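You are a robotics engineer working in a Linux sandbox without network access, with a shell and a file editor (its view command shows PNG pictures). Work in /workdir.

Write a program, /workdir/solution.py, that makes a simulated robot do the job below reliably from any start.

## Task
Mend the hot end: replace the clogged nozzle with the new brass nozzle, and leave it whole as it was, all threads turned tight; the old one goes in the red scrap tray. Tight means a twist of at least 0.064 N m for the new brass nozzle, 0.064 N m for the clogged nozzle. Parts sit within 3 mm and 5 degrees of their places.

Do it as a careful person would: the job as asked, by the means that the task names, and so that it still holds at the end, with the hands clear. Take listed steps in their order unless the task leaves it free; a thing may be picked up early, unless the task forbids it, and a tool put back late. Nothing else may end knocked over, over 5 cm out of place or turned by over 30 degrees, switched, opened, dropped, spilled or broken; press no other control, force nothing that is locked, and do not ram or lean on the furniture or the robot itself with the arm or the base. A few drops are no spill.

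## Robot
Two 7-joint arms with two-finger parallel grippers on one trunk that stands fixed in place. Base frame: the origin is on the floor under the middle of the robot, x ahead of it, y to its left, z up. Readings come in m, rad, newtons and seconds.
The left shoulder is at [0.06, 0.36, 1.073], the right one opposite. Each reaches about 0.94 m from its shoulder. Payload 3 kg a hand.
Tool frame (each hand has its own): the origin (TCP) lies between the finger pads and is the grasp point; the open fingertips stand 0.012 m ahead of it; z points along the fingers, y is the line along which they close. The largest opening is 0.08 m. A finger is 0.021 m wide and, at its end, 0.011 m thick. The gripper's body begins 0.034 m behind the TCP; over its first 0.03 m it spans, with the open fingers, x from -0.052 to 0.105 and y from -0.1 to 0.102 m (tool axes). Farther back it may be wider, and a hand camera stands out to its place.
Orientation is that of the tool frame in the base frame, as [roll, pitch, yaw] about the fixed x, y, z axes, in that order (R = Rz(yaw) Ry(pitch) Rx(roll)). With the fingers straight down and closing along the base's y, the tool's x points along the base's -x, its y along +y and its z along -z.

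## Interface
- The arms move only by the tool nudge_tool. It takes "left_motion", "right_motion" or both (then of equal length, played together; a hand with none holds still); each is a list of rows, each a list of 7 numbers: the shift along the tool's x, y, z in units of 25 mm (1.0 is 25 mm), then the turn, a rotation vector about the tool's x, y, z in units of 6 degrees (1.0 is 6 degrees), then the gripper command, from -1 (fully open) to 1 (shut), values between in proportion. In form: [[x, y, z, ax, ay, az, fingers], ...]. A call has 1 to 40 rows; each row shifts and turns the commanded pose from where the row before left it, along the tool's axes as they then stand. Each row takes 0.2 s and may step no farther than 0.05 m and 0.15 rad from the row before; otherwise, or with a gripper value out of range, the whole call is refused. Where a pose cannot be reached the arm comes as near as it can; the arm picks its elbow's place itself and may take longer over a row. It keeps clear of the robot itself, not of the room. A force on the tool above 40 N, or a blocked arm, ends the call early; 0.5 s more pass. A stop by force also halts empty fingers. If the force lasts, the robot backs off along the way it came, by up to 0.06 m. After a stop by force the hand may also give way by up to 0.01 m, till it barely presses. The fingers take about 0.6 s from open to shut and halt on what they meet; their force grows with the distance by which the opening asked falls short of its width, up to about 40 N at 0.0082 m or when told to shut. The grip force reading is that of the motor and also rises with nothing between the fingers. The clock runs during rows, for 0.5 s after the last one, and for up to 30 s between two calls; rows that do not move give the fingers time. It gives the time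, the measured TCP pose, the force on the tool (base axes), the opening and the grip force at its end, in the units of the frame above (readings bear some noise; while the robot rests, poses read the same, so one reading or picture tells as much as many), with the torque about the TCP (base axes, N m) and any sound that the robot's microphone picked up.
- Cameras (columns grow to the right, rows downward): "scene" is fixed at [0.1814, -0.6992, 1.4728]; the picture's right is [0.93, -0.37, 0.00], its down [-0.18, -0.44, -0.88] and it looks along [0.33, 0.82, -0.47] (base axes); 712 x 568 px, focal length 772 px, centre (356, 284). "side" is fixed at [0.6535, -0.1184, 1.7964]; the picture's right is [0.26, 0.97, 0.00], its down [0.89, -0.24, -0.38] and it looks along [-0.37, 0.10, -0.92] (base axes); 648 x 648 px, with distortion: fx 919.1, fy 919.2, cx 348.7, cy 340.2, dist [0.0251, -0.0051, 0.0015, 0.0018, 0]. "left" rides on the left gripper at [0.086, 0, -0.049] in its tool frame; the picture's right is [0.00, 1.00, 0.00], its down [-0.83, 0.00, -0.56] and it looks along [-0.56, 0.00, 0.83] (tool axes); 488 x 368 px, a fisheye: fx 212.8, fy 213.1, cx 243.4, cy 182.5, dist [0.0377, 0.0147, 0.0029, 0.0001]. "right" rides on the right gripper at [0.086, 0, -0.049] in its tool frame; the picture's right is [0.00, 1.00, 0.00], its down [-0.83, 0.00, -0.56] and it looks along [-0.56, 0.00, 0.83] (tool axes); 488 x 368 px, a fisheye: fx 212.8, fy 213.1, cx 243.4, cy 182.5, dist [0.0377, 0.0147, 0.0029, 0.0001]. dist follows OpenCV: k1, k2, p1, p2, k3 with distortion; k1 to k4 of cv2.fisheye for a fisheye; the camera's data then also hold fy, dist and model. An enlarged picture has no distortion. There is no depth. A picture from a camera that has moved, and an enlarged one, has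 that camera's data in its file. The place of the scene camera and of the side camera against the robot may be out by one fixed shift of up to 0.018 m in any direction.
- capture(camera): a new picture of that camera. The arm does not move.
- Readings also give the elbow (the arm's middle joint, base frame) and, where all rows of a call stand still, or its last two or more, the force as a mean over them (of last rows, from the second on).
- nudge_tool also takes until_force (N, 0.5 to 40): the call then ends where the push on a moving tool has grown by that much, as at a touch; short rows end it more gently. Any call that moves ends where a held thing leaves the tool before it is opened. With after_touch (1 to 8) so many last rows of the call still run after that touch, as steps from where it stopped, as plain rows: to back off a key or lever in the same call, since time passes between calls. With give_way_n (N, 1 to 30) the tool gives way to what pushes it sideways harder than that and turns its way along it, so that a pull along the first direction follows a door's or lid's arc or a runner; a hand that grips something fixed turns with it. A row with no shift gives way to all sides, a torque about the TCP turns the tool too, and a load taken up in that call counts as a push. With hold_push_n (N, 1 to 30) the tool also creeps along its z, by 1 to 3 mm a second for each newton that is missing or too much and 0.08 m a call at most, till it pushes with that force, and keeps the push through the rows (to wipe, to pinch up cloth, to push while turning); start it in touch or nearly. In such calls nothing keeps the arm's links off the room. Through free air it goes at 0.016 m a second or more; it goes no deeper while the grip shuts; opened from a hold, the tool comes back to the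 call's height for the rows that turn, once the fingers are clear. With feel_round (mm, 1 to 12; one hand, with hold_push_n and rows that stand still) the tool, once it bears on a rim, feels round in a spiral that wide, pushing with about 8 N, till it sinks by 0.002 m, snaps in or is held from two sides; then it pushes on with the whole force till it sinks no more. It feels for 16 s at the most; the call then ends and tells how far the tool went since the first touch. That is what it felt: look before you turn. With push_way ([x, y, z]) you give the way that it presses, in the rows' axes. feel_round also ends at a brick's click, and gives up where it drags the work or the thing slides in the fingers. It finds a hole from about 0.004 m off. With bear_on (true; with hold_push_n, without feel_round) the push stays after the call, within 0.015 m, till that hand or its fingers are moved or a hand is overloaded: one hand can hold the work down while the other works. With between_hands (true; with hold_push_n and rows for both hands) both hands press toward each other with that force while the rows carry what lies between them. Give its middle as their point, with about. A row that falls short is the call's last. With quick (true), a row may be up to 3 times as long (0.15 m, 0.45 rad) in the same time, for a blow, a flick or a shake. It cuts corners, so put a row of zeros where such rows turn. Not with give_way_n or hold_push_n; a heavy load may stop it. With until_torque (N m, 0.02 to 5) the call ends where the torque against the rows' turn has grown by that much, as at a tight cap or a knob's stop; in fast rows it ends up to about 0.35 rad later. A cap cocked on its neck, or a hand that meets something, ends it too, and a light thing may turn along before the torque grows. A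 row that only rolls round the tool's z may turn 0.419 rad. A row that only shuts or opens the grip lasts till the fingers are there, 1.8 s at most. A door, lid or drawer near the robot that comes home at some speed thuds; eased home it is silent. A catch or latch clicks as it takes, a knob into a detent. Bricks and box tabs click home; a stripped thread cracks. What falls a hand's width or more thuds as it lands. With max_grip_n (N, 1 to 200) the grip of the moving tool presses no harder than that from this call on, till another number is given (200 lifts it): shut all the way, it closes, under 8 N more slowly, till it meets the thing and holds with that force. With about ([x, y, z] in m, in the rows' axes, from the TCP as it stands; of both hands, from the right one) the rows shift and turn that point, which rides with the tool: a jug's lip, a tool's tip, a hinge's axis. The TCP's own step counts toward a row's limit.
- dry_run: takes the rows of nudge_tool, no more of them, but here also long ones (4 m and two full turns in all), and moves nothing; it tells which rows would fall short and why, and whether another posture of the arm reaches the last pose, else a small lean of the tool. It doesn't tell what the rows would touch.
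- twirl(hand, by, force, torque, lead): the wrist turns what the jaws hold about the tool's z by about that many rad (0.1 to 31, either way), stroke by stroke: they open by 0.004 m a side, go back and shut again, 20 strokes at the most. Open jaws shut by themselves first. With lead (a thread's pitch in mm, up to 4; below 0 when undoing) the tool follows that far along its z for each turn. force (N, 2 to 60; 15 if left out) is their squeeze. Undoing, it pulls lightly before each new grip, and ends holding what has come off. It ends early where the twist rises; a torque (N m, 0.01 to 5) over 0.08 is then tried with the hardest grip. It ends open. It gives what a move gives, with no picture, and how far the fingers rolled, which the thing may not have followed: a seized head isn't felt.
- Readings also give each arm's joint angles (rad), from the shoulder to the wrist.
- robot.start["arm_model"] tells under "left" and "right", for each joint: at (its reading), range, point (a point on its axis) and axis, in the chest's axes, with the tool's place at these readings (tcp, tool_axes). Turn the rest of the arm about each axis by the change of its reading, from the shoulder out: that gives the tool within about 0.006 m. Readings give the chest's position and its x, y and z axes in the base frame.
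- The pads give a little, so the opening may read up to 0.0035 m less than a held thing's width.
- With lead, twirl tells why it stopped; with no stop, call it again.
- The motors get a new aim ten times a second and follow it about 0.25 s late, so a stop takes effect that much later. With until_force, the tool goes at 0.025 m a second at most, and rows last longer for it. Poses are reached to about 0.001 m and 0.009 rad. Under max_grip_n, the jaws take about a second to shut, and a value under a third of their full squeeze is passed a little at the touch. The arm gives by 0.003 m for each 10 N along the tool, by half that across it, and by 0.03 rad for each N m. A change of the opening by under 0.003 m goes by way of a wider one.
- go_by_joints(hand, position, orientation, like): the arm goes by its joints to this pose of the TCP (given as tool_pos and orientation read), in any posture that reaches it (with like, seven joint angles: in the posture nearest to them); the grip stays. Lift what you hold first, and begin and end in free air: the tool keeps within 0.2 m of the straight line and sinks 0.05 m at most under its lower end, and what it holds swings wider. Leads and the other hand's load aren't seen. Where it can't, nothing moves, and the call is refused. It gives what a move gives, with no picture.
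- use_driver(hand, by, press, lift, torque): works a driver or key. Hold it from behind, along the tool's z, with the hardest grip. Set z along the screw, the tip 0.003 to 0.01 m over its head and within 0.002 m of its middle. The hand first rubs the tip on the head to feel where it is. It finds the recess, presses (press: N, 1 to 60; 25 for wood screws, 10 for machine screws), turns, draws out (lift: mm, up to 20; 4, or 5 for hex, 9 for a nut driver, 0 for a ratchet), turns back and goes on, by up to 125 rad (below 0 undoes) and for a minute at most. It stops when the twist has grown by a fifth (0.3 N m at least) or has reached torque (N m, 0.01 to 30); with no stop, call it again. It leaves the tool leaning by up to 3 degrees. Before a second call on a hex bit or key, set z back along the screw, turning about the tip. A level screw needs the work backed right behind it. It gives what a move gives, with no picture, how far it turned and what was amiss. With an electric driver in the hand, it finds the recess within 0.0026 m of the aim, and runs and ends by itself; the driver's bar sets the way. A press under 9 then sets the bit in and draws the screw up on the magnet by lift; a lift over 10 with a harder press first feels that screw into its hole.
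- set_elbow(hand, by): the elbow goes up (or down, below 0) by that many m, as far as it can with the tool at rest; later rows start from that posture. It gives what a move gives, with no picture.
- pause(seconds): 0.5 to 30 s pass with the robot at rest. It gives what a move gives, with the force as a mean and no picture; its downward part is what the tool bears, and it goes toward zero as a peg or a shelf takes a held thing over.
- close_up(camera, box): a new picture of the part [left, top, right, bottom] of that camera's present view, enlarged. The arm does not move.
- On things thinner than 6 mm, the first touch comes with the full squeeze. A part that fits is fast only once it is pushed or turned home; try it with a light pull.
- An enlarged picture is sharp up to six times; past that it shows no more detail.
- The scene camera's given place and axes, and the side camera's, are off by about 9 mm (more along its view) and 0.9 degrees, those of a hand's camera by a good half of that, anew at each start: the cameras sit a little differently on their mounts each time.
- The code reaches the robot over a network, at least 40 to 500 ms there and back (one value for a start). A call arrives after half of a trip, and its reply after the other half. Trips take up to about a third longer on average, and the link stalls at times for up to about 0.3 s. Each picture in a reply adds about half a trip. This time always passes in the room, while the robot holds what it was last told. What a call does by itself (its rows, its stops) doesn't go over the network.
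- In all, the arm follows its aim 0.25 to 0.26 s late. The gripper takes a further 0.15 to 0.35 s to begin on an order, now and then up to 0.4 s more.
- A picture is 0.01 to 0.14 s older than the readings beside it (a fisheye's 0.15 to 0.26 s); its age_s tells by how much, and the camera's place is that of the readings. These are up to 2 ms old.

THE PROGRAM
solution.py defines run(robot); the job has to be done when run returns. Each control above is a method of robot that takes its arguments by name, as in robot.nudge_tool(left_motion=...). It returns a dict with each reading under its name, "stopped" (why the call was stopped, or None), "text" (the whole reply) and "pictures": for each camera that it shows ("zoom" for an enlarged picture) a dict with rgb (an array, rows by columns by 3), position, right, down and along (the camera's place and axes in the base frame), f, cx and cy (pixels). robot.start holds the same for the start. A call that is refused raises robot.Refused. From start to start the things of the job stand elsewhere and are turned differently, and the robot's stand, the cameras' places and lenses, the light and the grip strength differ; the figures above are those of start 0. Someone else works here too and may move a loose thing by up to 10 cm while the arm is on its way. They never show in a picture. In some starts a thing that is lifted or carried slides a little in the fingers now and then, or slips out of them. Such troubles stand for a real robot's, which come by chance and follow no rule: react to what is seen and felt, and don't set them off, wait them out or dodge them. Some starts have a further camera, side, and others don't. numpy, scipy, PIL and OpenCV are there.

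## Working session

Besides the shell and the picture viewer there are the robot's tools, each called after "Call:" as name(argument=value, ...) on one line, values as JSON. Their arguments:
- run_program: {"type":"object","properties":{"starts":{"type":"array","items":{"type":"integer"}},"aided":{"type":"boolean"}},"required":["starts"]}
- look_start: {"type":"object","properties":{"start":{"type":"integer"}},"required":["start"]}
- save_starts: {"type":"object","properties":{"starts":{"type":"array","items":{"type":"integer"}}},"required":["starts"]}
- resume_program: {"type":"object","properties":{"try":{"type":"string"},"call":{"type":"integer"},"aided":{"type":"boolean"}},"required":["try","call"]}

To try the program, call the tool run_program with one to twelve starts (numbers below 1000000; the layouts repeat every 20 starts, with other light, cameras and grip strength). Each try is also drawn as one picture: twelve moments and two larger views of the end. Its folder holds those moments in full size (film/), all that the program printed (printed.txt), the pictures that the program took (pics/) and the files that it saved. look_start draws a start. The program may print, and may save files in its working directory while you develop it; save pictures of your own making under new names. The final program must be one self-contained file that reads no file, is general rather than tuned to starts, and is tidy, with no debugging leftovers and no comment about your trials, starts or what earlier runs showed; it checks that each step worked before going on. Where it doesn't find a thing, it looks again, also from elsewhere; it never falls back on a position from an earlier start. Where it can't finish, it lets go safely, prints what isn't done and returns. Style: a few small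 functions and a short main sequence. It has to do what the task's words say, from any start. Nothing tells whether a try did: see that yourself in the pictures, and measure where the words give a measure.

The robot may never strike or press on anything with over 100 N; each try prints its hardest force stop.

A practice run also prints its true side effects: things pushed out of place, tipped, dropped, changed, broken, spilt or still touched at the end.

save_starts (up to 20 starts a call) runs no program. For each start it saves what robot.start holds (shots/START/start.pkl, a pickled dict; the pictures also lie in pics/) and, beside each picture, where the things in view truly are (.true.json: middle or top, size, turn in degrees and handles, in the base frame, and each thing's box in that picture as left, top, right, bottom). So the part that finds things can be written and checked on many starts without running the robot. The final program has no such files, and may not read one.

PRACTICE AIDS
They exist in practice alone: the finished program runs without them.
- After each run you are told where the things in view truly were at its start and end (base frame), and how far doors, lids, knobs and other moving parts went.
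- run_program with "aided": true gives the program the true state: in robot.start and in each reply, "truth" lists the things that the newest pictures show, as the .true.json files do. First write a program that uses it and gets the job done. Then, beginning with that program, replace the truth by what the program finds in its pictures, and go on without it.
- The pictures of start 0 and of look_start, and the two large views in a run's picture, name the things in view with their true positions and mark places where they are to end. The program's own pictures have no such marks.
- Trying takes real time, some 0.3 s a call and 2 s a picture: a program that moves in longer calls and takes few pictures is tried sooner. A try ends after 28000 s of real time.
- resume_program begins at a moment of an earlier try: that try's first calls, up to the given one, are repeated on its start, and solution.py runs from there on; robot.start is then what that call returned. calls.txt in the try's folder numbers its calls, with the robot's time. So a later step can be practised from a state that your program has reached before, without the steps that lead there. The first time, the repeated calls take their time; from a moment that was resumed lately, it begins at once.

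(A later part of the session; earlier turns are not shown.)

```bash
cd /workdir; cat src/10_geometry.py src/20_vision.py
```

```text
"""Replace the hot end's clogged nozzle with the new brass one.

One arm does the work, guided by its hand camera. Parts are found by colour and placed by
fitting their shapes to the outlines seen; the camera's mount is calibrated on the sock first.
"""
import contextlib
import functools
import itertools
from collections import namedtuple

import cv2
import numpy as np
from scipy.optimize import least_squares
from scipy.spatial.transform import Rotation

UP = np.array([0.0, 0.0, 1.0])


class Setback(Exception):
    """A step went wrong in a way that another attempt may put right."""


# ---------------------------------------------------------------- geometry

class Pose:
    """A position p and axes R; `pose @ x` carries points or another pose out of its frame."""

    def __init__(self, p, R=np.eye(3)):
        self.p, self.R = np.array(p, float), R

    def __matmul__(self, other):
        if isinstance(other, Pose):
            return Pose(self @ other.p, self.R @ other.R)
        return np.asarray(other) @ self.R.T + self.p

    def inverse(self):
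        return Pose(-self.p @ self.R, self.R.T)

    def raised(self, height):
        return Pose(self.p + height * UP, self.R)


def turn(axis, angle):
    return Rotation.from_euler(axis, angle).as_matrix()


def rotation(vector):
    return Rotation.from_rotvec(vector).as_matrix()


def fingers_down(yaw, lean=0.0, roll=0.0):
    """Tool axes pointing down; a positive lean raises the camera's side."""
    return turn("z", yaw) @ np.diag([-1.0, 1.0, -1.0]) @ turn("y", lean) @ turn("x", roll)


def yaw_of(R):
    return np.arctan2(-R[0, 1], R[1, 1])


def bearing(vector):
    return np.arctan2(vector[1], vector[0])


def wrap(angle, middle=0.0):
    return (angle - middle + np.pi) % (2 * np.pi) - np.pi + middle


def at_height(p, z):
    return np.array([p[0], p[1], z])


def apart(p, q):
    """Horizontal distance."""
    return np.linalg.norm((p - q)[..., :2], axis=-1)


def box(size):
    return np.array(list(itertools.product((-0.5, 0.5), repeat=3))) * size


def grid(low, high, step):
    """Points that fill a box, about step apart."""
    ticks = [np.linspace(a, b, int(np.ceil((b - a) / step)) + 1) for a, b in zip(low, high)]
    return np.array(list(itertools.product(*ticks)))


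def rings(*profile, n=20):
    """Points on circles about z, each circle given as (radius, height)."""
    angles = np.linspace(0, 2 * np.pi, n, endpoint=False)
    return np.array([[r * np.cos(a), r * np.sin(a), z] for r, z in profile for a in angles])


# ---------------------------------------------------------------- the parts

# pieces: convex pieces about the part's middle, z up as it is mounted; spins: how many like
# positions it has about z; width: between the fingers; sure: the least match that counts as seen
Part = namedtuple("Part", "name colour pieces spins width sure")

NOZZLE_SHAPE = [rings((0.002, -0.0135), (0.0028, -0.0123), (0.0028, -0.0049)),
                rings((0.0069, -0.0049), (0.0069, 0.0061)),
                rings((0.0036, 0.0061), (0.0036, 0.0094), (0.0005, 0.0137))]
NEW = Part("new brass nozzle", "brass", NOZZLE_SHAPE, 24, 0.014, 0.45)
OLD = Part("clogged nozzle", "soot", NOZZLE_SHAPE, 24, 0.014, 0.3)
SOCK = Part("silicone sock", "blue", [box([0.0256, 0.0256, 0.0236])], 4, 0.026, 0.45)
TRAY = Part("scrap tray", "red", [box([0.098, 0.078, 0.022])], 2, 0.08, 0.35)

# the hot end, in heights above the middle of its seated sock
BENCH_TOP, BLOCK_TOP, CLEAR = -0.072, -0.001, 0.028
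NOZZLE_TIGHT, NOZZLE_LOOSE = 0.0035, 0.0075
BLOCK_AND_SINK = grid([-0.0105, -0.0105, BENCH_TOP], [0.0105, 0.0105, BLOCK_TOP], 0.006)
PITCH_MM, TIGHT_NM = 1.0, 0.13


def points_of(part, pose):
    return pose @ np.vstack(part.pieces)


def radius_of(part):
    return np.linalg.norm(np.vstack(part.pieces), axis=1).max()


# ---------------------------------------------------------------- seeing

class View:
    """A picture with its camera, whose mount is off by a shift and a turn in its own axes."""

    def __init__(self, picture, mount):
        self.picture = picture
        axes = np.array([picture["right"], picture["down"], picture["along"]]).T
        self.pose = Pose(picture["position"], axes) @ Pose(mount[:3], rotation(mount[3:]))
        self.f = np.array([picture["f"], picture.get("fy", picture["f"])])
        self.centre = np.array([picture["cx"], picture["cy"]])
        self.size = np.array(picture["rgb"].shape[1::-1])
        self.fisheye = [*picture["dist"][::-1], 1] if picture.get("model") == "fisheye" else None

    def project(self, points):
        d = self.pose.inverse() @ points
        if not self.fisheye:
            return self.centre + self.f * d[..., :2] / d[..., 2:]
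        r = np.linalg.norm(d[..., :2], axis=-1, keepdims=True) + 1e-12
        angle = np.arctan2(r, d[..., 2:])
        return self.centre + self.f * d[..., :2] / r * angle * np.polyval(self.fisheye, angle ** 2)

    def point(self, pixel, height):
        """Where the line of sight through a fisheye pixel comes down to a height."""
        q = (pixel - self.centre) / self.f
        angle = r = np.linalg.norm(q) + 1e-12
        for _ in range(6):
            angle = r / np.polyval(self.fisheye, angle ** 2)
        ray = self.pose.R @ [*(q / r * np.sin(angle)), np.cos(angle)]
        return self.pose.p + ray * (height - self.pose.p[2]) / min(ray[2], -1e-3)

    def pixel_size(self, point):
        return np.linalg.norm(point - self.pose.p) / self.f[0]

    def sample(self, image, points):
        """The image's values at these points; zero outside the picture."""
        u, v = self.project(np.reshape(points, (1, -1, 3))).astype(np.float32).transpose(2, 0, 1)
        return cv2.remap(image.astype(np.float32), u, v, cv2.INTER_LINEAR)[0]


def tints(picture):
    """Per pixel, in logarithms: brightness, red over green, green over blue."""
    smooth = cv2.GaussianBlur(picture["rgb"].astype(np.float32), (0, 0), 0.8)
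    red, green, blue = np.log(smooth + 6).transpose(2, 0, 1)
    return green, red - green, green - blue


def wood_tint(picture):
    """The bench top's two tints, from a picture that shows much of it."""
    _, warm, yellow = tints(picture)
    wood = (yellow > 0.5) & (warm > 0.05) & (warm < 0.5)
    return np.median(warm[wood]), np.median(yellow[wood])


def colour_mask(picture, colour, wood):
    light, warm, yellow = tints(picture)
    redder, yellower = warm - wood[0], yellow - wood[1]
    return {"blue": warm + yellow < -0.4,
            "red": (warm > 0.75) & (yellow < 0.45),
            "brass": (yellower > 0.3) & (np.abs(redder) < 0.6),
            "wood": (np.abs(yellower) < 0.3) & (np.abs(redder) < 0.18),
            "soot": (light < np.percentile(light, 90) - 1.05) & (warm + yellow > 0.25) & (warm < 0.85),
            }[colour].astype(np.uint8)


def patches(picture, colour, wood, grain):
    """The outlines of a colour's patches, less gaps and threads finer than grain pixels."""
    kernel = cv2.getStructuringElement(cv2.MORPH_ELLIPSE, (int(grain) // 2 * 2 + 1,) * 2)
    mask = cv2.morphologyEx(colour_mask(picture, colour, wood), cv2.MORPH_CLOSE, kernel)
    mask = cv2.morphologyEx(mask, cv2.MORPH_OPEN, kernel)
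    return [c[:, 0] for c in cv2.findContours(mask, cv2.RETR_EXTERNAL, cv2.CHAIN_APPROX_NONE)[0]]


def hull_of(pixels):
    return pixels[cv2.convexHull(pixels.astype(np.float32), returnPoints=False)[:, 0]]


def outside(pixels, corners):
    """How far pixels lie outside the convex hull of corners (negative: inside)."""
    hull = hull_of(corners)
    edges = np.roll(hull, -1, axis=0) - hull
    normals = edges[:, ::-1] * [1, -1] / np.linalg.norm(edges, axis=1, keepdims=True)
    return (pixels @ normals.T - (hull * normals).sum(axis=1)).max(axis=1)


class Sighting:
    """The outline of a part's colour that a view shows around a point."""

    def __init__(self, view, part, point, wood):
        self.view, self.part, self.scale = view, part, view.pixel_size(point)
        radius = radius_of(part) / self.scale
        near = [c for c in patches(view.picture, part.colour, wood, 0.0015 / self.scale)
                if np.linalg.norm(c.mean(axis=0) - view.project(point)) < 1.5 * radius
                and cv2.contourArea(c) > 0.08 * radius ** 2]
        if not near:
            raise Setback(f"the {part.name} is not where it was")
        middle = max(near, key=cv2.contourArea).mean(axis=0)
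        edge = np.vstack([c for c in near if np.linalg.norm(c.mean(axis=0) - middle) < 0.7 * radius])
        self.hull = hull_of(edge).astype(np.float32)
        edge = edge[outside(edge, self.hull) * self.scale > -0.0012]  # highlights cut notches
        self.outline = edge[np.linspace(0, len(edge) - 1, 100).astype(int)]

    def misfit(self, pose, view=None):
        """The outline's distances from the part's silhouette, in units of 0.6 mm."""
        corners = [(view or self.view).project(pose @ piece) for piece in self.part.pieces]
        return np.min([outside(self.outline, c) for c in corners], axis=0) * self.scale / 0.0006

    def match(self, pose):
        """From 0 to 1: how well the part in this pose covers the patch and follows its outline."""
        drawn = hull_of(self.view.project(points_of(self.part, pose))).astype(np.float32)
        shared = cv2.intersectConvexConvex(drawn, self.hull)[0]
        cover = shared / (cv2.contourArea(drawn) + cv2.contourArea(self.hull) - shared)
        tolerance = max(1, 2 * self.scale / 0.0006)
        return cover * np.mean(1 / (1 + (self.misfit(pose) / tolerance) ** 2))


def robust_fit(misfits, slack):
    """The changes that make the misfits least; slack tells how large each may well be."""
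    spread = np.diag(slack)[:, np.array(slack) > 0]

    def residuals(x, bound):
        r = np.concatenate(misfits(spread @ x))
        return np.concatenate([r / np.sqrt(1 + np.abs(r) / bound + (r / bound / 3) ** 2), x])

    x = np.zeros(spread.shape[1])
    for bound in (5, 0.5):
        x = least_squares(residuals, x, args=(bound,), ftol=1e-3, max_nfev=20).x
    return spread @ x


def fit_pose(sightings, guess, slack, axes=np.eye(3)):
    """The pose that fits the sightings, and its mean match with them.

    slack holds three shifts along the axes and three turns about them.
    """
    def pose(d):
        return Pose(guess.p + axes @ d[:3], rotation(axes @ d[3:]) @ guess.R)

    found = pose(robust_fit(lambda d: [s.misfit(pose(d)) for s in sightings], slack))
    return found, np.mean([s.match(found) for s in sightings])


def fit_resting(sightings, point, rise):
    """The best fit of a part that rests near point, in any attitude; rise is the height's slack."""
    part, shift = sightings[0].part, [0.02, 0.02, rise]
    if part.pieces is not NOZZLE_SHAPE:
        fits = [fit_pose(sightings, Pose(point, turn("z", a)), shift + [0.01, 0.01, 1])
                for a in np.arange(0, 2 * np.pi / part.spins, np.pi / 4)]
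        return max(fits, key=lambda fit: fit[1])
    standing = fit_pose(sightings, Pose(point), shift + [0, 0, 0])
    if standing[1] > 0.85:
        return standing
    lying = [fit_pose(sightings, Pose(point, turn("z", a) @ turn("y", tilt)), shift + [0.3] * 3)
             for a in np.arange(6) * np.pi / 3 for tilt in (1.2, 1.9)]
    best = max(lying, key=lambda fit: fit[1])
    return best if best[1] > standing[1] + 0.08 else standing


def orient_sock(pose, view):
    """Turn a fitted box so that z points out of the sock's top, by what its upper face shows:
    the top's small hole, the wide opening, or a side with the dark seam next to the top."""
    across = np.linspace(-0.0122, 0.0122, 123)
    x, y = np.meshgrid(across, across)
    face = pose @ np.stack([x, y, np.full_like(x, 0.0122)], axis=-1)
    shade = np.log(view.sample(view.picture["rgb"][..., 2], face) + 6).reshape(x.shape)
    border = np.maximum(np.abs(x), np.abs(y))
    hole, inner = np.median(shade[np.hypot(x, y) < 0.003]), shade[(border > 0.006) & (border < 0.0085)]
    if inner.std() > 0.12:
        return Pose(pose.p, pose.R @ turn("x", np.pi))
    if inner.mean() - hole > 0.3:
        return pose
    profiles = [np.rot90(shade, k)[20:-20].mean(axis=0)[-22:] for k in range(4)]
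    seams = [(np.minimum(p[:-6], p[6:]) - p[3:-3]).max() for p in profiles]
    return Pose(pose.p, pose.R @ turn("z", np.argmax(seams) * np.pi / 2) @ turn("y", np.pi / 2))


def calibrate(sightings, guess):
    """The sock's pose and the camera mount's error that together fit all the sightings."""
    def pose(d):
        return Pose(guess.p + d[:3], turn("z", d[3]) @ guess.R)

    d = robust_fit(lambda d: [s.misfit(pose(d), View(s.view.picture, d[4:])) for s in sightings],
                   [0.02] * 3 + [0.3] + [0.004] * 3 + [0.007] * 3)
    return pose(d), d[4:]
```

```bash
cd /workdir; cat src/30_arm.py
```

```text
# ---------------------------------------------------------------- the arm

CAMERA = Pose([0.086, 0, -0.049], np.array([[0, 1, 0], [-0.8266, 0, -0.5628], [-0.5628, 0, 0.8266]]).T)


@functools.lru_cache
def hand_boxes(opening):
    """The hand as (low corner, high corner) boxes in the tool frame: fingers, body, wrist."""
    boxes = [([-0.052, -0.1, -0.075], [0.105, 0.102, -0.034]), ([-0.06, -0.06, -0.25], [0.06, 0.06, -0.075])]
    for thick, back, front in ((0.012, 0.002, 0.012), (0.018, -0.012, 0.002), (0.03, -0.034, -0.012)):
        boxes += [([-0.0105, opening / 2, back], [0.0105, opening / 2 + thick, front]),
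                  ([-0.0105, -opening / 2 - thick, back], [0.0105, -opening / 2, front])]
    return np.array(boxes)


@functools.lru_cache
def hand_points(opening):
    return np.vstack([grid(low, high, max(0.006, min(high - low) / 2)) for low, high in hand_boxes(opening)])


def hand_gap(tool, opening, points):
    """The least distance between the hand at this tool pose and the points."""
    local, boxes = (tool.inverse() @ points)[:, None], hand_boxes(opening)
    return np.linalg.norm(local - np.clip(local, boxes[:, 0], boxes[:, 1]), axis=-1).min()


class Arm:
    """One arm with its fingers and camera. held is the part in the fingers and hold its pose there."""

    def __init__(self, robot, hand):
        self.robot, self.hand, self.reading = robot, hand, robot.start
        self.side = 1 if hand == "left" else -1
        self.shoulder = np.array(robot.start["chest position"]) + [0.06, 0.36 * self.side, 0]
        self.grip, self.held, self.hold = -1.0, None, None
        self.mount = np.zeros(6)
        self.lens = robot.start["pictures"][hand]

    @property
    def pose(self):
        angles = self.reading[self.hand + "_orientation"]
        return Pose(self.reading[self.hand + "_tool_pos"], turn("xyz", angles))

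    @property
    def width(self):
        return self.reading[self.hand + "_gripper_width"]

    def easy_yaw(self, p):
        """The yaw at p that has the wrist in the middle of its range."""
        return bearing(p - self.shoulder) - 0.65 * self.side

    def yaw(self):
        """The present yaw, counted on past half a turn where the wrist has gone that far."""
        pose = self.pose
        wrist = self.side * (self.reading[self.hand + "_joint angles"][6] + np.pi / 4)
        return wrap(yaw_of(pose.R), self.easy_yaw(pose.p) + (wrist if pose.R[2, 2] < -0.95 else 0))

    def rows(self, goal, stride=1.0):
        """Rows along the straight line to goal, turning the way that the wrist allows."""
        start, first, last = self.pose, self.yaw(), wrap(yaw_of(goal.R), self.easy_yaw(goal.p))
        tilt = turn("z", -first) @ start.R
        bend = Rotation.from_matrix(tilt.T @ turn("z", -last) @ goal.R).as_rotvec()
        shift, angle = goal.p - start.p, abs(last - first) + np.linalg.norm(bend)
        n = int(max(np.linalg.norm(shift) / 0.035, angle / 0.13) / stride) + 1
        axes = [turn("z", first + (last - first) * t) @ tilt @ rotation(bend * t) for t in np.linspace(0, 1, n + 1)]
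        return [[*(shift @ a / n / 0.025).tolist(),
                 *(Rotation.from_matrix(a.T @ b).as_rotvec() / np.radians(6)).tolist(), self.grip]
                for a, b in zip(axes, axes[1:])]

    def rest(self, n):
        return [[0, 0, 0, 0, 0, 0, self.grip]] * n

    def reaches(self, goal):
        return "fall short" not in self.robot.dry_run(**{self.hand + "_motion": self.rows(goal, 2)})["text"]

    def play(self, rows, **options):
        """Play rows and return why they stopped, if they did."""
        for i in range(0, len(rows), 40):
            self.reading = self.robot.nudge_tool(**{self.hand + "_motion": rows[i:i + 40]}, **options)
            stopped = self.reading["stopped"] or ""
            if self.held and self.width < 0.003:
                part, self.held = self.held, None
                raise Setback(f"the {part.name} slipped out of the fingers")
            if stopped and not options:
                raise Setback(stopped)
        return stopped

    def move(self, goal, stride=1.0):
        self.play(self.rows(goal, stride) + self.rest(2))

    def touch(self, goal):
        """Go gently toward goal and tell whether something was touched on the way."""
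        return bool(self.play(self.rows(goal, 0.3), until_force=3))

    def settle(self, goal):
        """Correct the small error that the joints' friction leaves."""
        for _ in range(4):
            if apart(self.pose.p, goal.p) < 0.0006 and abs(self.pose.p[2] - goal.p[2]) < 0.001:
                return
            self.move(goal)

    def fingers(self, opening, force=200):
        self.grip, self.held = float(1 - opening / 0.04), None
        self.play(self.rest(3), max_grip_n=force)

    def twirl(self, by, **options):
        """Turn the nozzle between the fingers along its thread; return why that stopped, if it did."""
        self.reading = self.robot.twirl(hand=self.hand, by=by, force=25, lead=float(np.sign(by) * PITCH_MM), **options)
        self.grip = 1.0 if self.width < 0.016 else float(1 - self.width / 0.04)
        return self.reading["stopped"] or ""

    def look(self):
        return View(self.robot.capture(camera=self.hand)["pictures"][self.hand], self.mount)

    def look_at(self, point, radius):
        """An enlarged view of the ball with this radius around point."""
        camera = self.pose @ CAMERA
        aim = View(dict(self.lens, position=camera.p, **dict(zip(("right", "down", "along"), camera.R.T))), self.mount)
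        half = int(np.clip(radius / aim.pixel_size(point), 30, 150))
        u, v = np.clip(aim.project(point), half, aim.size - half).astype(int).tolist()
        reply = self.robot.close_up(camera=self.hand, box=[u - half, v - half, u + half, v + half])
        return View(reply["pictures"]["zoom"], self.mount)

    def park(self):
        self.move(Pose(at_height(self.pose.p, self.shoulder[2] + 0.23), self.pose.R))
        self.move(Pose(self.shoulder + [0.36, 0.1 * self.side, 0.23], fingers_down(0)))
```

```bash
cd /workdir; cat src/40_job.py
```

```text
# ---------------------------------------------------------------- finding and handling parts

# where to look from in a search: shifts along x and y, and the tool's yaw
STATIONS = [(0, 0, 0), (-0.06, 0.14, 0.6), (-0.06, -0.14, -0.6), (0.12, -0.12, 0.6), (0.12, 0.12, -0.6)]
# views that calibrate the camera: yaw from the easy one, lean, roll, the sock's place in the tool frame
CALIBRATION_VIEWS = [(0, 0, 0, (0, 0, 0.1)), (-1.1, 0, 0, (0.05, 0.06, 0.06)), (-2.2, 0, 0.3, (0, 0, 0.055)),
                     (-1.1, 0, 0, (0.05, -0.06, 0.06)), (0, 0.4, 0, (0, 0, 0.06)), (1.1, 0, -0.3, (0, 0, 0.055)),
                     (2.2, 0, 0, (0.04, 0, 0.055)), (1.1, 0, 0, (-0.03, 0.05, 0.08)), (0, 0, 0, (0, 0, 0.05))]


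def lean_to_mount(tool, pose):
    """The lean at which a part held like this stands upright."""
    axis = pose.R[:, 2] @ tool
    return np.arctan2(axis[0], -axis[2])


def mountable(lean):
    return np.radians(-42) < lean < np.radians(94)


def grasps(part, pose):
    """Tool poses at which the fingers pinch the part's sides, clear of what it rests on."""
    axis, foot = pose.R[:, 2], points_of(part, pose)[:, 2].min()
    if abs(axis[2]) > 0.9:
        yaws = yaw_of(pose.R) + np.arange(part.spins) * 2 * np.pi / part.spins
    else:
        yaws = bearing(axis) + np.array([0, np.pi])
    for yaw, lean in itertools.product(yaws, np.radians(np.arange(-30, 41, 10))):
        R = fingers_down(yaw, lean)
        tip_reach = [0.012 * abs(np.cos(a)) + 0.0105 * abs(np.sin(a)) for a in (lean_to_mount(R, pose), lean)]
        p = pose.p + (axis if mountable(lean_to_mount(R, pose)) else UP) * (tip_reach[0] - 0.0055)
        yield Pose(at_height(p, max(p[2], foot + tip_reach[1] + 0.0015)), R)


class Bench:
    """What is known of the work place, and the ways of finding and moving things in it."""

    def __init__(self, arm):
        self.arm, self.wood, self.wides, self.setbacks = arm, None, [], 0
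        self.seat = Pose(arm.shoulder * [0, 0, 1] + [0.42, 0, -0.1])  # the seated sock, once it is found
        self.places, self.blocked, self.spare = {}, [], None

    @property
    def table(self):
        return self.seat.p[2] + BENCH_TOP

    def travel(self, goal):
        """Go to goal by way of a height at which hand and load clear the hot end."""
        arm, start = self.arm, self.arm.pose
        points = np.vstack([hand_points(0.04)] + ([points_of(arm.held, arm.hold)] if arm.held else []))
        height = self.seat.p[2] + CLEAR - min((points @ R[2]).min() for R in (start.R, goal.R))
        if start.p[2] < height - 0.003:
            arm.move(Pose(at_height(start.p, height), start.R), 0.5)
        arm.move(Pose(at_height(goal.p, max(height, goal.p[2])), goal.R))
        if goal.p[2] < height:
            arm.move(goal)

    def overlook(self, point, yaw=0.0):
        self.travel(Pose(at_height(point, self.table + 0.25), fingers_down(yaw)))
        self.wides = [self.arm.look()]
        self.wood = self.wood or wood_tint(self.wides[0].picture)
        return self.wides[0]

    def sight(self, part, point):
        return Sighting(self.arm.look_at(point, 1.3 * radius_of(part) + 0.008), part, point, self.wood)

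    def candidates(self, part, view):
        """Places near the hot end where a wide view shows a patch of the part's colour and size."""
        for patch in patches(view.picture, part.colour, self.wood, 3):
            point = view.point(patch.mean(axis=0), self.seat.p[2] + 0.005)
            if part is TRAY or apart(point, self.seat.p) > 0.02:
                point = view.point(patch.mean(axis=0), self.table + 0.012)
            size = cv2.contourArea(patch) * (view.pixel_size(point) / radius_of(part)) ** 2
            if 0.15 < size < 4.5 and apart(point, self.seat.p) < 0.4:
                yield point

    def spot(self, part, rise=0.004):
        """Search for the part, beginning where it last was, and return its rough pose."""
        near = self.places.get(part.name, self.seat.p)
        for i, (dx, dy, yaw) in enumerate(STATIONS):
            view = self.overlook((self.seat.p if i else near) + [dx, dy, 0], yaw)
            for point in sorted(self.candidates(part, view), key=lambda p: apart(p, near))[:4]:
                with contextlib.suppress(Setback):
                    pose, match = fit_resting([self.sight(part, point)], point, rise)
                    if match > part.sure:
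                        self.places[part.name] = pose.p
                        return pose
        raise Setback(f"the {part.name} is nowhere to be seen")

    def locate(self, part):
        """The part's pose, from two close views on the side away from the hot end."""
        point, sightings = self.spot(part).p, []
        easy = self.arm.easy_yaw(point)
        yaw = easy + np.clip(wrap(bearing(self.seat.p - point) - easy + np.sin(2 * self.setbacks)), -1.9, 1.9)
        for view_yaw in sorted((yaw - 0.7, yaw + 0.7), key=lambda y: abs(y - self.arm.yaw())):
            self.travel(Pose(at_height(point, self.seat.p[2] + CLEAR + 0.013), fingers_down(view_yaw)))
            sightings.append(self.sight(part, point))
            self.wides.append(self.arm.look())
        pose, match = fit_resting(sightings, point, 0.01)
        if part is SOCK:
            pose, match = fit_pose(sightings, orient_sock(pose, sightings[0].view), [0.003] * 3 + [0.01, 0.01, 0.1])
        if match < part.sure:
            raise Setback(f"two views of the {part.name} disagree")
        self.places[part.name] = pose.p
        return pose

    def free_spot(self):
        """A place of bare bench, a hand's breadth from the hot end."""
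        view, ticks = self.overlook(self.seat.p), np.arange(-40, 41) * 0.005
        points = np.stack([*np.meshgrid(ticks, ticks), np.full((81, 81), BENCH_TOP)], axis=-1) + self.seat.p
        bare = view.sample(colour_mask(view.picture, "wood", self.wood), points).reshape(81, 81) > 0.5
        room = 0.005 * cv2.distanceTransform(bare.astype(np.uint8), cv2.DIST_L2, 5)
        merit = (np.minimum(room, 0.06) - 0.3 * np.abs(apart(points, self.seat.p) - 0.115)
                 - np.maximum(np.abs(apart(points, self.arm.shoulder) - 0.53) - 0.14, 0))
        self.spare = points.reshape(-1, 3)[merit.argmax()]
        return self.spare

    def choose(self, part, tools, dislike=lambda tool: 0.0):
        """Of these tool poses, the one in reach that leaves the hand the most room."""
        arm, opening, yaw = self.arm, part.width + 0.012, self.arm.yaw()
        free = [(v, colour_mask(v.picture, "wood", self.wood) | colour_mask(v.picture, part.colour, self.wood))
                for v in self.wides]

        def cost(tool):
            post = BLOCK_AND_SINK
            if apart(tool.p, self.seat.p) > 0.025:
                post = np.vstack([post, points_of(NEW, Pose(NOZZLE_LOOSE * UP))])
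            gap, points = hand_gap(tool, opening, self.seat @ post), tool @ hand_points(opening + 0.004)
            if gap < 0.001 or points[:, 2].min() < self.table:
                return np.inf
            low = np.vstack([points[points[:, 2] < self.table + 0.033], tool.p])
            doubtful = np.sum(1 - np.max([view.sample(mask, low) for view, mask in free], axis=0))
            easy = arm.easy_yaw(tool.p)
            swing = wrap(yaw_of(tool.R), easy)
            failed = sum(np.linalg.norm(tool.p - b.p) < 0.01 and np.abs(tool.R - b.R).max() < 0.3 for b in self.blocked)
            return (dislike(tool) + 0.2 * np.sqrt(doubtful) + 0.01 / gap + 5 * failed
                    + 0.1 * abs(swing - yaw) + 0.05 * (swing - easy) ** 2)

        ranked = sorted(((cost(tool), tool) for tool in tools), key=lambda pair: pair[0])
        for value, tool in ranked[:30]:
            if value < np.inf and arm.reaches(tool):
                return tool
        raise Setback(f"the hand finds no room around the {part.name}")

    def recheck(self, part, pose):
        """The part's pose as seen from here, provided that nobody has moved it."""
        seen, match = fit_pose([self.sight(part, pose.p)], pose, [0.003, 0.003, 0.0002, 0, 0, 0.05])
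        if apart(seen.p, pose.p) > 0.004 or match < 0.6 * part.sure:
            raise Setback(f"the {part.name} has moved")
        return seen

    def grab(self, part, pose):
        """Take the part into the fingers, if possible so that it can be mounted as it is held."""
        def dislike(tool):
            lean, needed = np.arccos(np.clip(-tool.R[2, 2], -1, 1)), lean_to_mount(tool.R, pose)
            if part is OLD:
                return 4 * lean ** 2
            return 4 * lean ** 2 + (1.5 * abs(needed) if mountable(needed) else 10 + 3 * tool.R[2, 0])

        arm = self.arm
        tool = self.choose(part, grasps(part, pose), dislike)
        arm.fingers(part.width + 0.012)
        self.travel(tool.raised(0.03))
        tool = Pose(tool.p + self.recheck(part, pose).p - pose.p, tool.R)
        if arm.touch(tool):
            self.blocked.append(tool)
            raise Setback(f"something is in the way of the {part.name}")
        arm.settle(tool)
        pose = self.recheck(part, pose)
        arm.fingers(0, force=30)
        if abs(arm.width - part.width + 0.001) > 0.003:
            self.blocked.append(tool)
            arm.fingers(part.width + 0.012)
            raise Setback(f"the fingers missed the {part.name}")
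        self.take(part, pose)

    def take(self, part, pose):
        """Note how the part sits in the shut fingers, which centre it and square it to their pads."""
        tool = self.arm.pose
        self.arm.held = part
        self.arm.hold = Pose((tool.inverse() @ pose.p) * [1, 0, 1], fingers_down(0, lean_to_mount(tool.R, pose)).T)

    def measure_hold(self):
        """See how far the held part has slid down and tipped in the fingers."""
        arm, tool = self.arm, self.arm.pose
        pose, level = tool @ arm.hold, turn("z", yaw_of(tool.R))
        tipping = 0.01 + 0.05 * abs(tool.R[2, 0])
        pose = fit_pose([self.sight(arm.held, pose.p)], pose, [0.0003, 0, 0.003, 0, tipping, 0], level)[0]
        arm.hold = tool.inverse() @ pose

    def set_down(self, place, lean):
        """Lower the held part onto place till it is felt to rest there, and let go."""
        arm, part = self.arm, self.arm.held

        def over_place(R):
            load = points_of(part, Pose(np.zeros(3), R) @ arm.hold)
            lowest = min(load[:, 2].min(), (hand_points(0.04) @ R[2]).min() - 0.001)
            return Pose(place - at_height(R @ arm.hold.p, lowest), R)

        tool = self.choose(part, [over_place(fingers_down(yaw, lean)) for yaw in np.arange(24) * np.pi / 12])
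        self.travel(tool.raised(0.016))
        if not arm.touch(tool.raised(-0.008)):
            raise Setback(f"nothing bears the {part.name} there")
        self.places[part.name] = arm.pose @ arm.hold.p
        arm.fingers(part.width + 0.012)
        self.travel(arm.pose.raised(0.1))

    def mount(self, height, push):
        """Feel the held part onto the hot end till its middle is at this height, and let go."""
        arm, part = self.arm, self.arm.held
        homes = [self.seat @ Pose(height * UP, turn("z", k * 2 * np.pi / part.spins)) for k in range(part.spins)]
        home = self.choose(part, [home @ arm.hold.inverse() for home in homes]) @ arm.hold
        start = self.seat.p[2] + BLOCK_TOP + 0.003 - points_of(part, home)[:, 2].min()
        for offset in (0, 0.0006, -0.0006, 0.0012, -0.0012):
            self.travel((home @ arm.hold.inverse()).raised(0.036))
            self.measure_hold()
            tool = home @ Pose([offset, 0, 0]) @ arm.hold.inverse()
            if not arm.touch(tool.raised(start)):
                arm.settle(tool.raised(start))
                arm.play(arm.rest(5), hold_push_n=push, feel_round=2, push_way=(-arm.pose.R[2]).tolist())
                if (arm.pose @ arm.hold.p)[2] < home.p[2] + 0.0025:
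                    arm.fingers(part.width + 0.012)
                    self.places[part.name] = home.p
                    return
        raise Setback(f"the {part.name} does not go into its place")

    def on_hot_end(self, pose):
        return apart(pose.p, self.seat.p) < 0.003 and pose.R[2, 2] > 0.98 and pose.p[2] > self.seat.p[2] - 0.005

    def fetch(self, part, pose):
        """Get the part into the fingers for mounting; one that lies badly is first laid better."""
        spot = self.free_spot() if pose.R[2, 2] < 0.9 else None
        self.grab(part, pose)
        if not mountable(lean_to_mount(np.eye(3), self.arm.hold)):
            self.lay_better(spot)
            raise Setback(f"the {part.name} had to be turned first")

    def lay_better(self, spot):
        arm = self.arm
        needed = lean_to_mount(np.eye(3), arm.hold)
        level = wrap(needed - np.pi / 2) if needed > 0 or abs(needed) > 2.3 else needed + np.pi / 2
        self.set_down(spot, np.clip(level, np.radians(-20), np.radians(50)))


# ---------------------------------------------------------------- the steps

def find_hot_end(bench):
    """Find the sock and the new nozzle, and take the arm that has both in easier reach."""
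    bench.seat = bench.spot(SOCK, rise=0.05)
    places = np.array([bench.seat.p, bench.spot(NEW).p, bench.spot(TRAY).p])
    other = Arm(bench.arm.robot, "right" if bench.arm.hand == "left" else "left")
    other.reading = bench.arm.reading
    if min((bench.arm, other), key=lambda arm: np.abs(apart(places, arm.shoulder) - 0.53).max()) is other:
        bench.arm.park()
        bench.arm, bench.wood = other, None


def calibrate_camera(bench):
    arm, sightings = bench.arm, []
    bench.seat = bench.spot(SOCK, rise=0.02)
    for yaw, lean, roll, place in CALIBRATION_VIEWS:
        R = fingers_down(arm.easy_yaw(bench.seat.p) + yaw, lean, roll)
        arm.move(Pose(bench.seat.p - R @ place, R))
        sightings.append(bench.sight(SOCK, bench.seat.p))
    seat, mount = calibrate(sightings, Pose(bench.seat.p, turn("z", yaw_of(bench.seat.R))))
    for sighting in sightings:
        sighting.view = View(sighting.view.picture, mount)
    if np.median([sighting.match(seat) for sighting in sightings]) < 0.7:
        raise Setback("the views of the hot end disagree")
    bench.seat, arm.mount, bench.places[SOCK.name] = seat, mount, seat.p


def take_sock_off(bench):
    if not bench.arm.held:
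        pose = bench.locate(SOCK) if bench.setbacks else bench.seat
        if apart(pose.p, bench.seat.p) > 0.025:
            return
        bench.free_spot()
        bench.grab(SOCK, pose)
    bench.set_down(bench.spare, 0.0)


def unscrew(bench, part=OLD):
    """Turn a nozzle out of the block and keep it in the fingers."""
    arm = bench.arm
    tool = Pose(bench.seat.p + (NOZZLE_TIGHT + 0.0105) * UP, fingers_down(arm.easy_yaw(bench.seat.p)))
    arm.fingers(0.03)
    bench.travel(tool.raised(0.02))
    if arm.touch(tool):
        raise Setback(f"something is in the way of the {part.name}")
    for _ in range(6):
        arm.settle(Pose(at_height(tool.p, max(arm.pose.p[2], tool.p[2])), arm.pose.R))
        if "come off" in arm.twirl(-31) and 0.01 < arm.width < 0.016:
            return bench.take(part, Pose(at_height(tool.p, arm.pose.p[2] - 0.01)))
    raise Setback(f"the {part.name} does not come off its thread")


def in_tray(point, tray):
    return bool(np.all(np.abs(tray.inverse() @ point)[:2] < [0.043, 0.033]))


def scrap_old_nozzle(bench):
    arm = bench.arm
    if not arm.held:
        tray, pose = bench.spot(TRAY), bench.locate(OLD)
        if in_tray(pose.p, tray):
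            return
        bench.grab(OLD, pose)
    lean = np.arcsin(arm.pose.R[2, 0])
    bench.set_down(at_height(bench.places[TRAY.name], bench.table + 0.004), lean)
    if not in_tray(bench.places[OLD.name], bench.spot(TRAY)):
        raise Setback("the tray has moved")


def nozzle_height(bench):
    """How far the new nozzle stands above the height at which it is tight."""
    tight = bench.seat.raised(NOZZLE_TIGHT)
    seen, match = fit_pose([bench.sight(NEW, tight.p)], tight.raised(0.002), [0.0003, 0.0003, 0.004, 0, 0, 0])
    if match < 0.2:
        raise Setback("the new nozzle is not in the block")
    return seen.p[2] - tight.p[2]


def screw_in_new_nozzle(bench):
    arm = bench.arm
    if not arm.held:
        pose = bench.locate(NEW)
        if not bench.on_hot_end(pose):
            bench.fetch(NEW, pose)
    if arm.held:
        bench.mount(NOZZLE_LOOSE, push=5)
    tight = Pose(bench.seat.p + (NOZZLE_TIGHT + 0.0105) * UP, fingers_down(arm.easy_yaw(bench.seat.p)))
    arm.fingers(0.03)
    bench.travel(tight.raised(0.025))
    height = nozzle_height(bench)
    for _ in range(6):
        arm.settle(Pose(tight.p + max(height, 0) * UP, arm.pose.R))
        stopped = arm.twirl(31, torque=TIGHT_NM)
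        arm.fingers(0.03)
        height = nozzle_height(bench)
        if "torque asked for" in stopped:
            if height < 0.002:
                return
            unscrew(bench, NEW)
            raise Setback("the new nozzle jammed before it was home")
    raise Setback("the new nozzle does not come tight")


def put_sock_back(bench):
    arm = bench.arm
    if not arm.held:
        pose = bench.locate(SOCK)
        if bench.on_hot_end(pose) and pose.p[2] < bench.seat.p[2] + 0.0015:
            return
        bench.fetch(SOCK, pose)
    bench.mount(0.0, push=8)
    bench.travel(Pose(bench.seat.p + 0.045 * UP, fingers_down(arm.easy_yaw(bench.seat.p))))
    pose, match = fit_pose([bench.sight(SOCK, bench.seat.p)], bench.seat, [0.0003, 0.0003, 0.003, 0, 0, 0.05])
    if match < SOCK.sure or pose.p[2] > bench.seat.p[2] + 0.0015:
        raise Setback("the sock is not home")


def persist(bench, step):
    """Try a step again after each setback, within reason; tell whether it was done."""
    for bench.setbacks in range(7):
        held = bench.arm.held
        try:
            step(bench)
            return True
        except Setback as setback:
            print(f"Setback: {setback}")
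    return False


def withdraw(bench):
    """Put down what is still held, and take the hand well away from the work."""
    if bench.arm.held:
        persist(bench, lambda b: b.arm.held and b.set_down(b.spare, np.arcsin(b.arm.pose.R[2, 0])))
    persist(bench, lambda b: b.travel(Pose(at_height(b.arm.pose.p, b.table + 0.3), fingers_down(0))))


def run(robot):
    Arm(robot, "right").park()
    bench = Bench(Arm(robot, "left"))
    steps = [("find the hot end", find_hot_end), ("measure its place", calibrate_camera),
             ("take the sock off", take_sock_off), ("unscrew the clogged nozzle", unscrew),
             ("put it in the scrap tray", scrap_old_nozzle), ("screw the new nozzle in tight", screw_in_new_nozzle),
             ("put the sock back", put_sock_back)]
    while steps and persist(bench, steps[0][1]):
        steps.pop(0)
    withdraw(bench)
    print("Not done: " + "; ".join(name for name, _ in steps) if steps else "The hot end is mended.")
```

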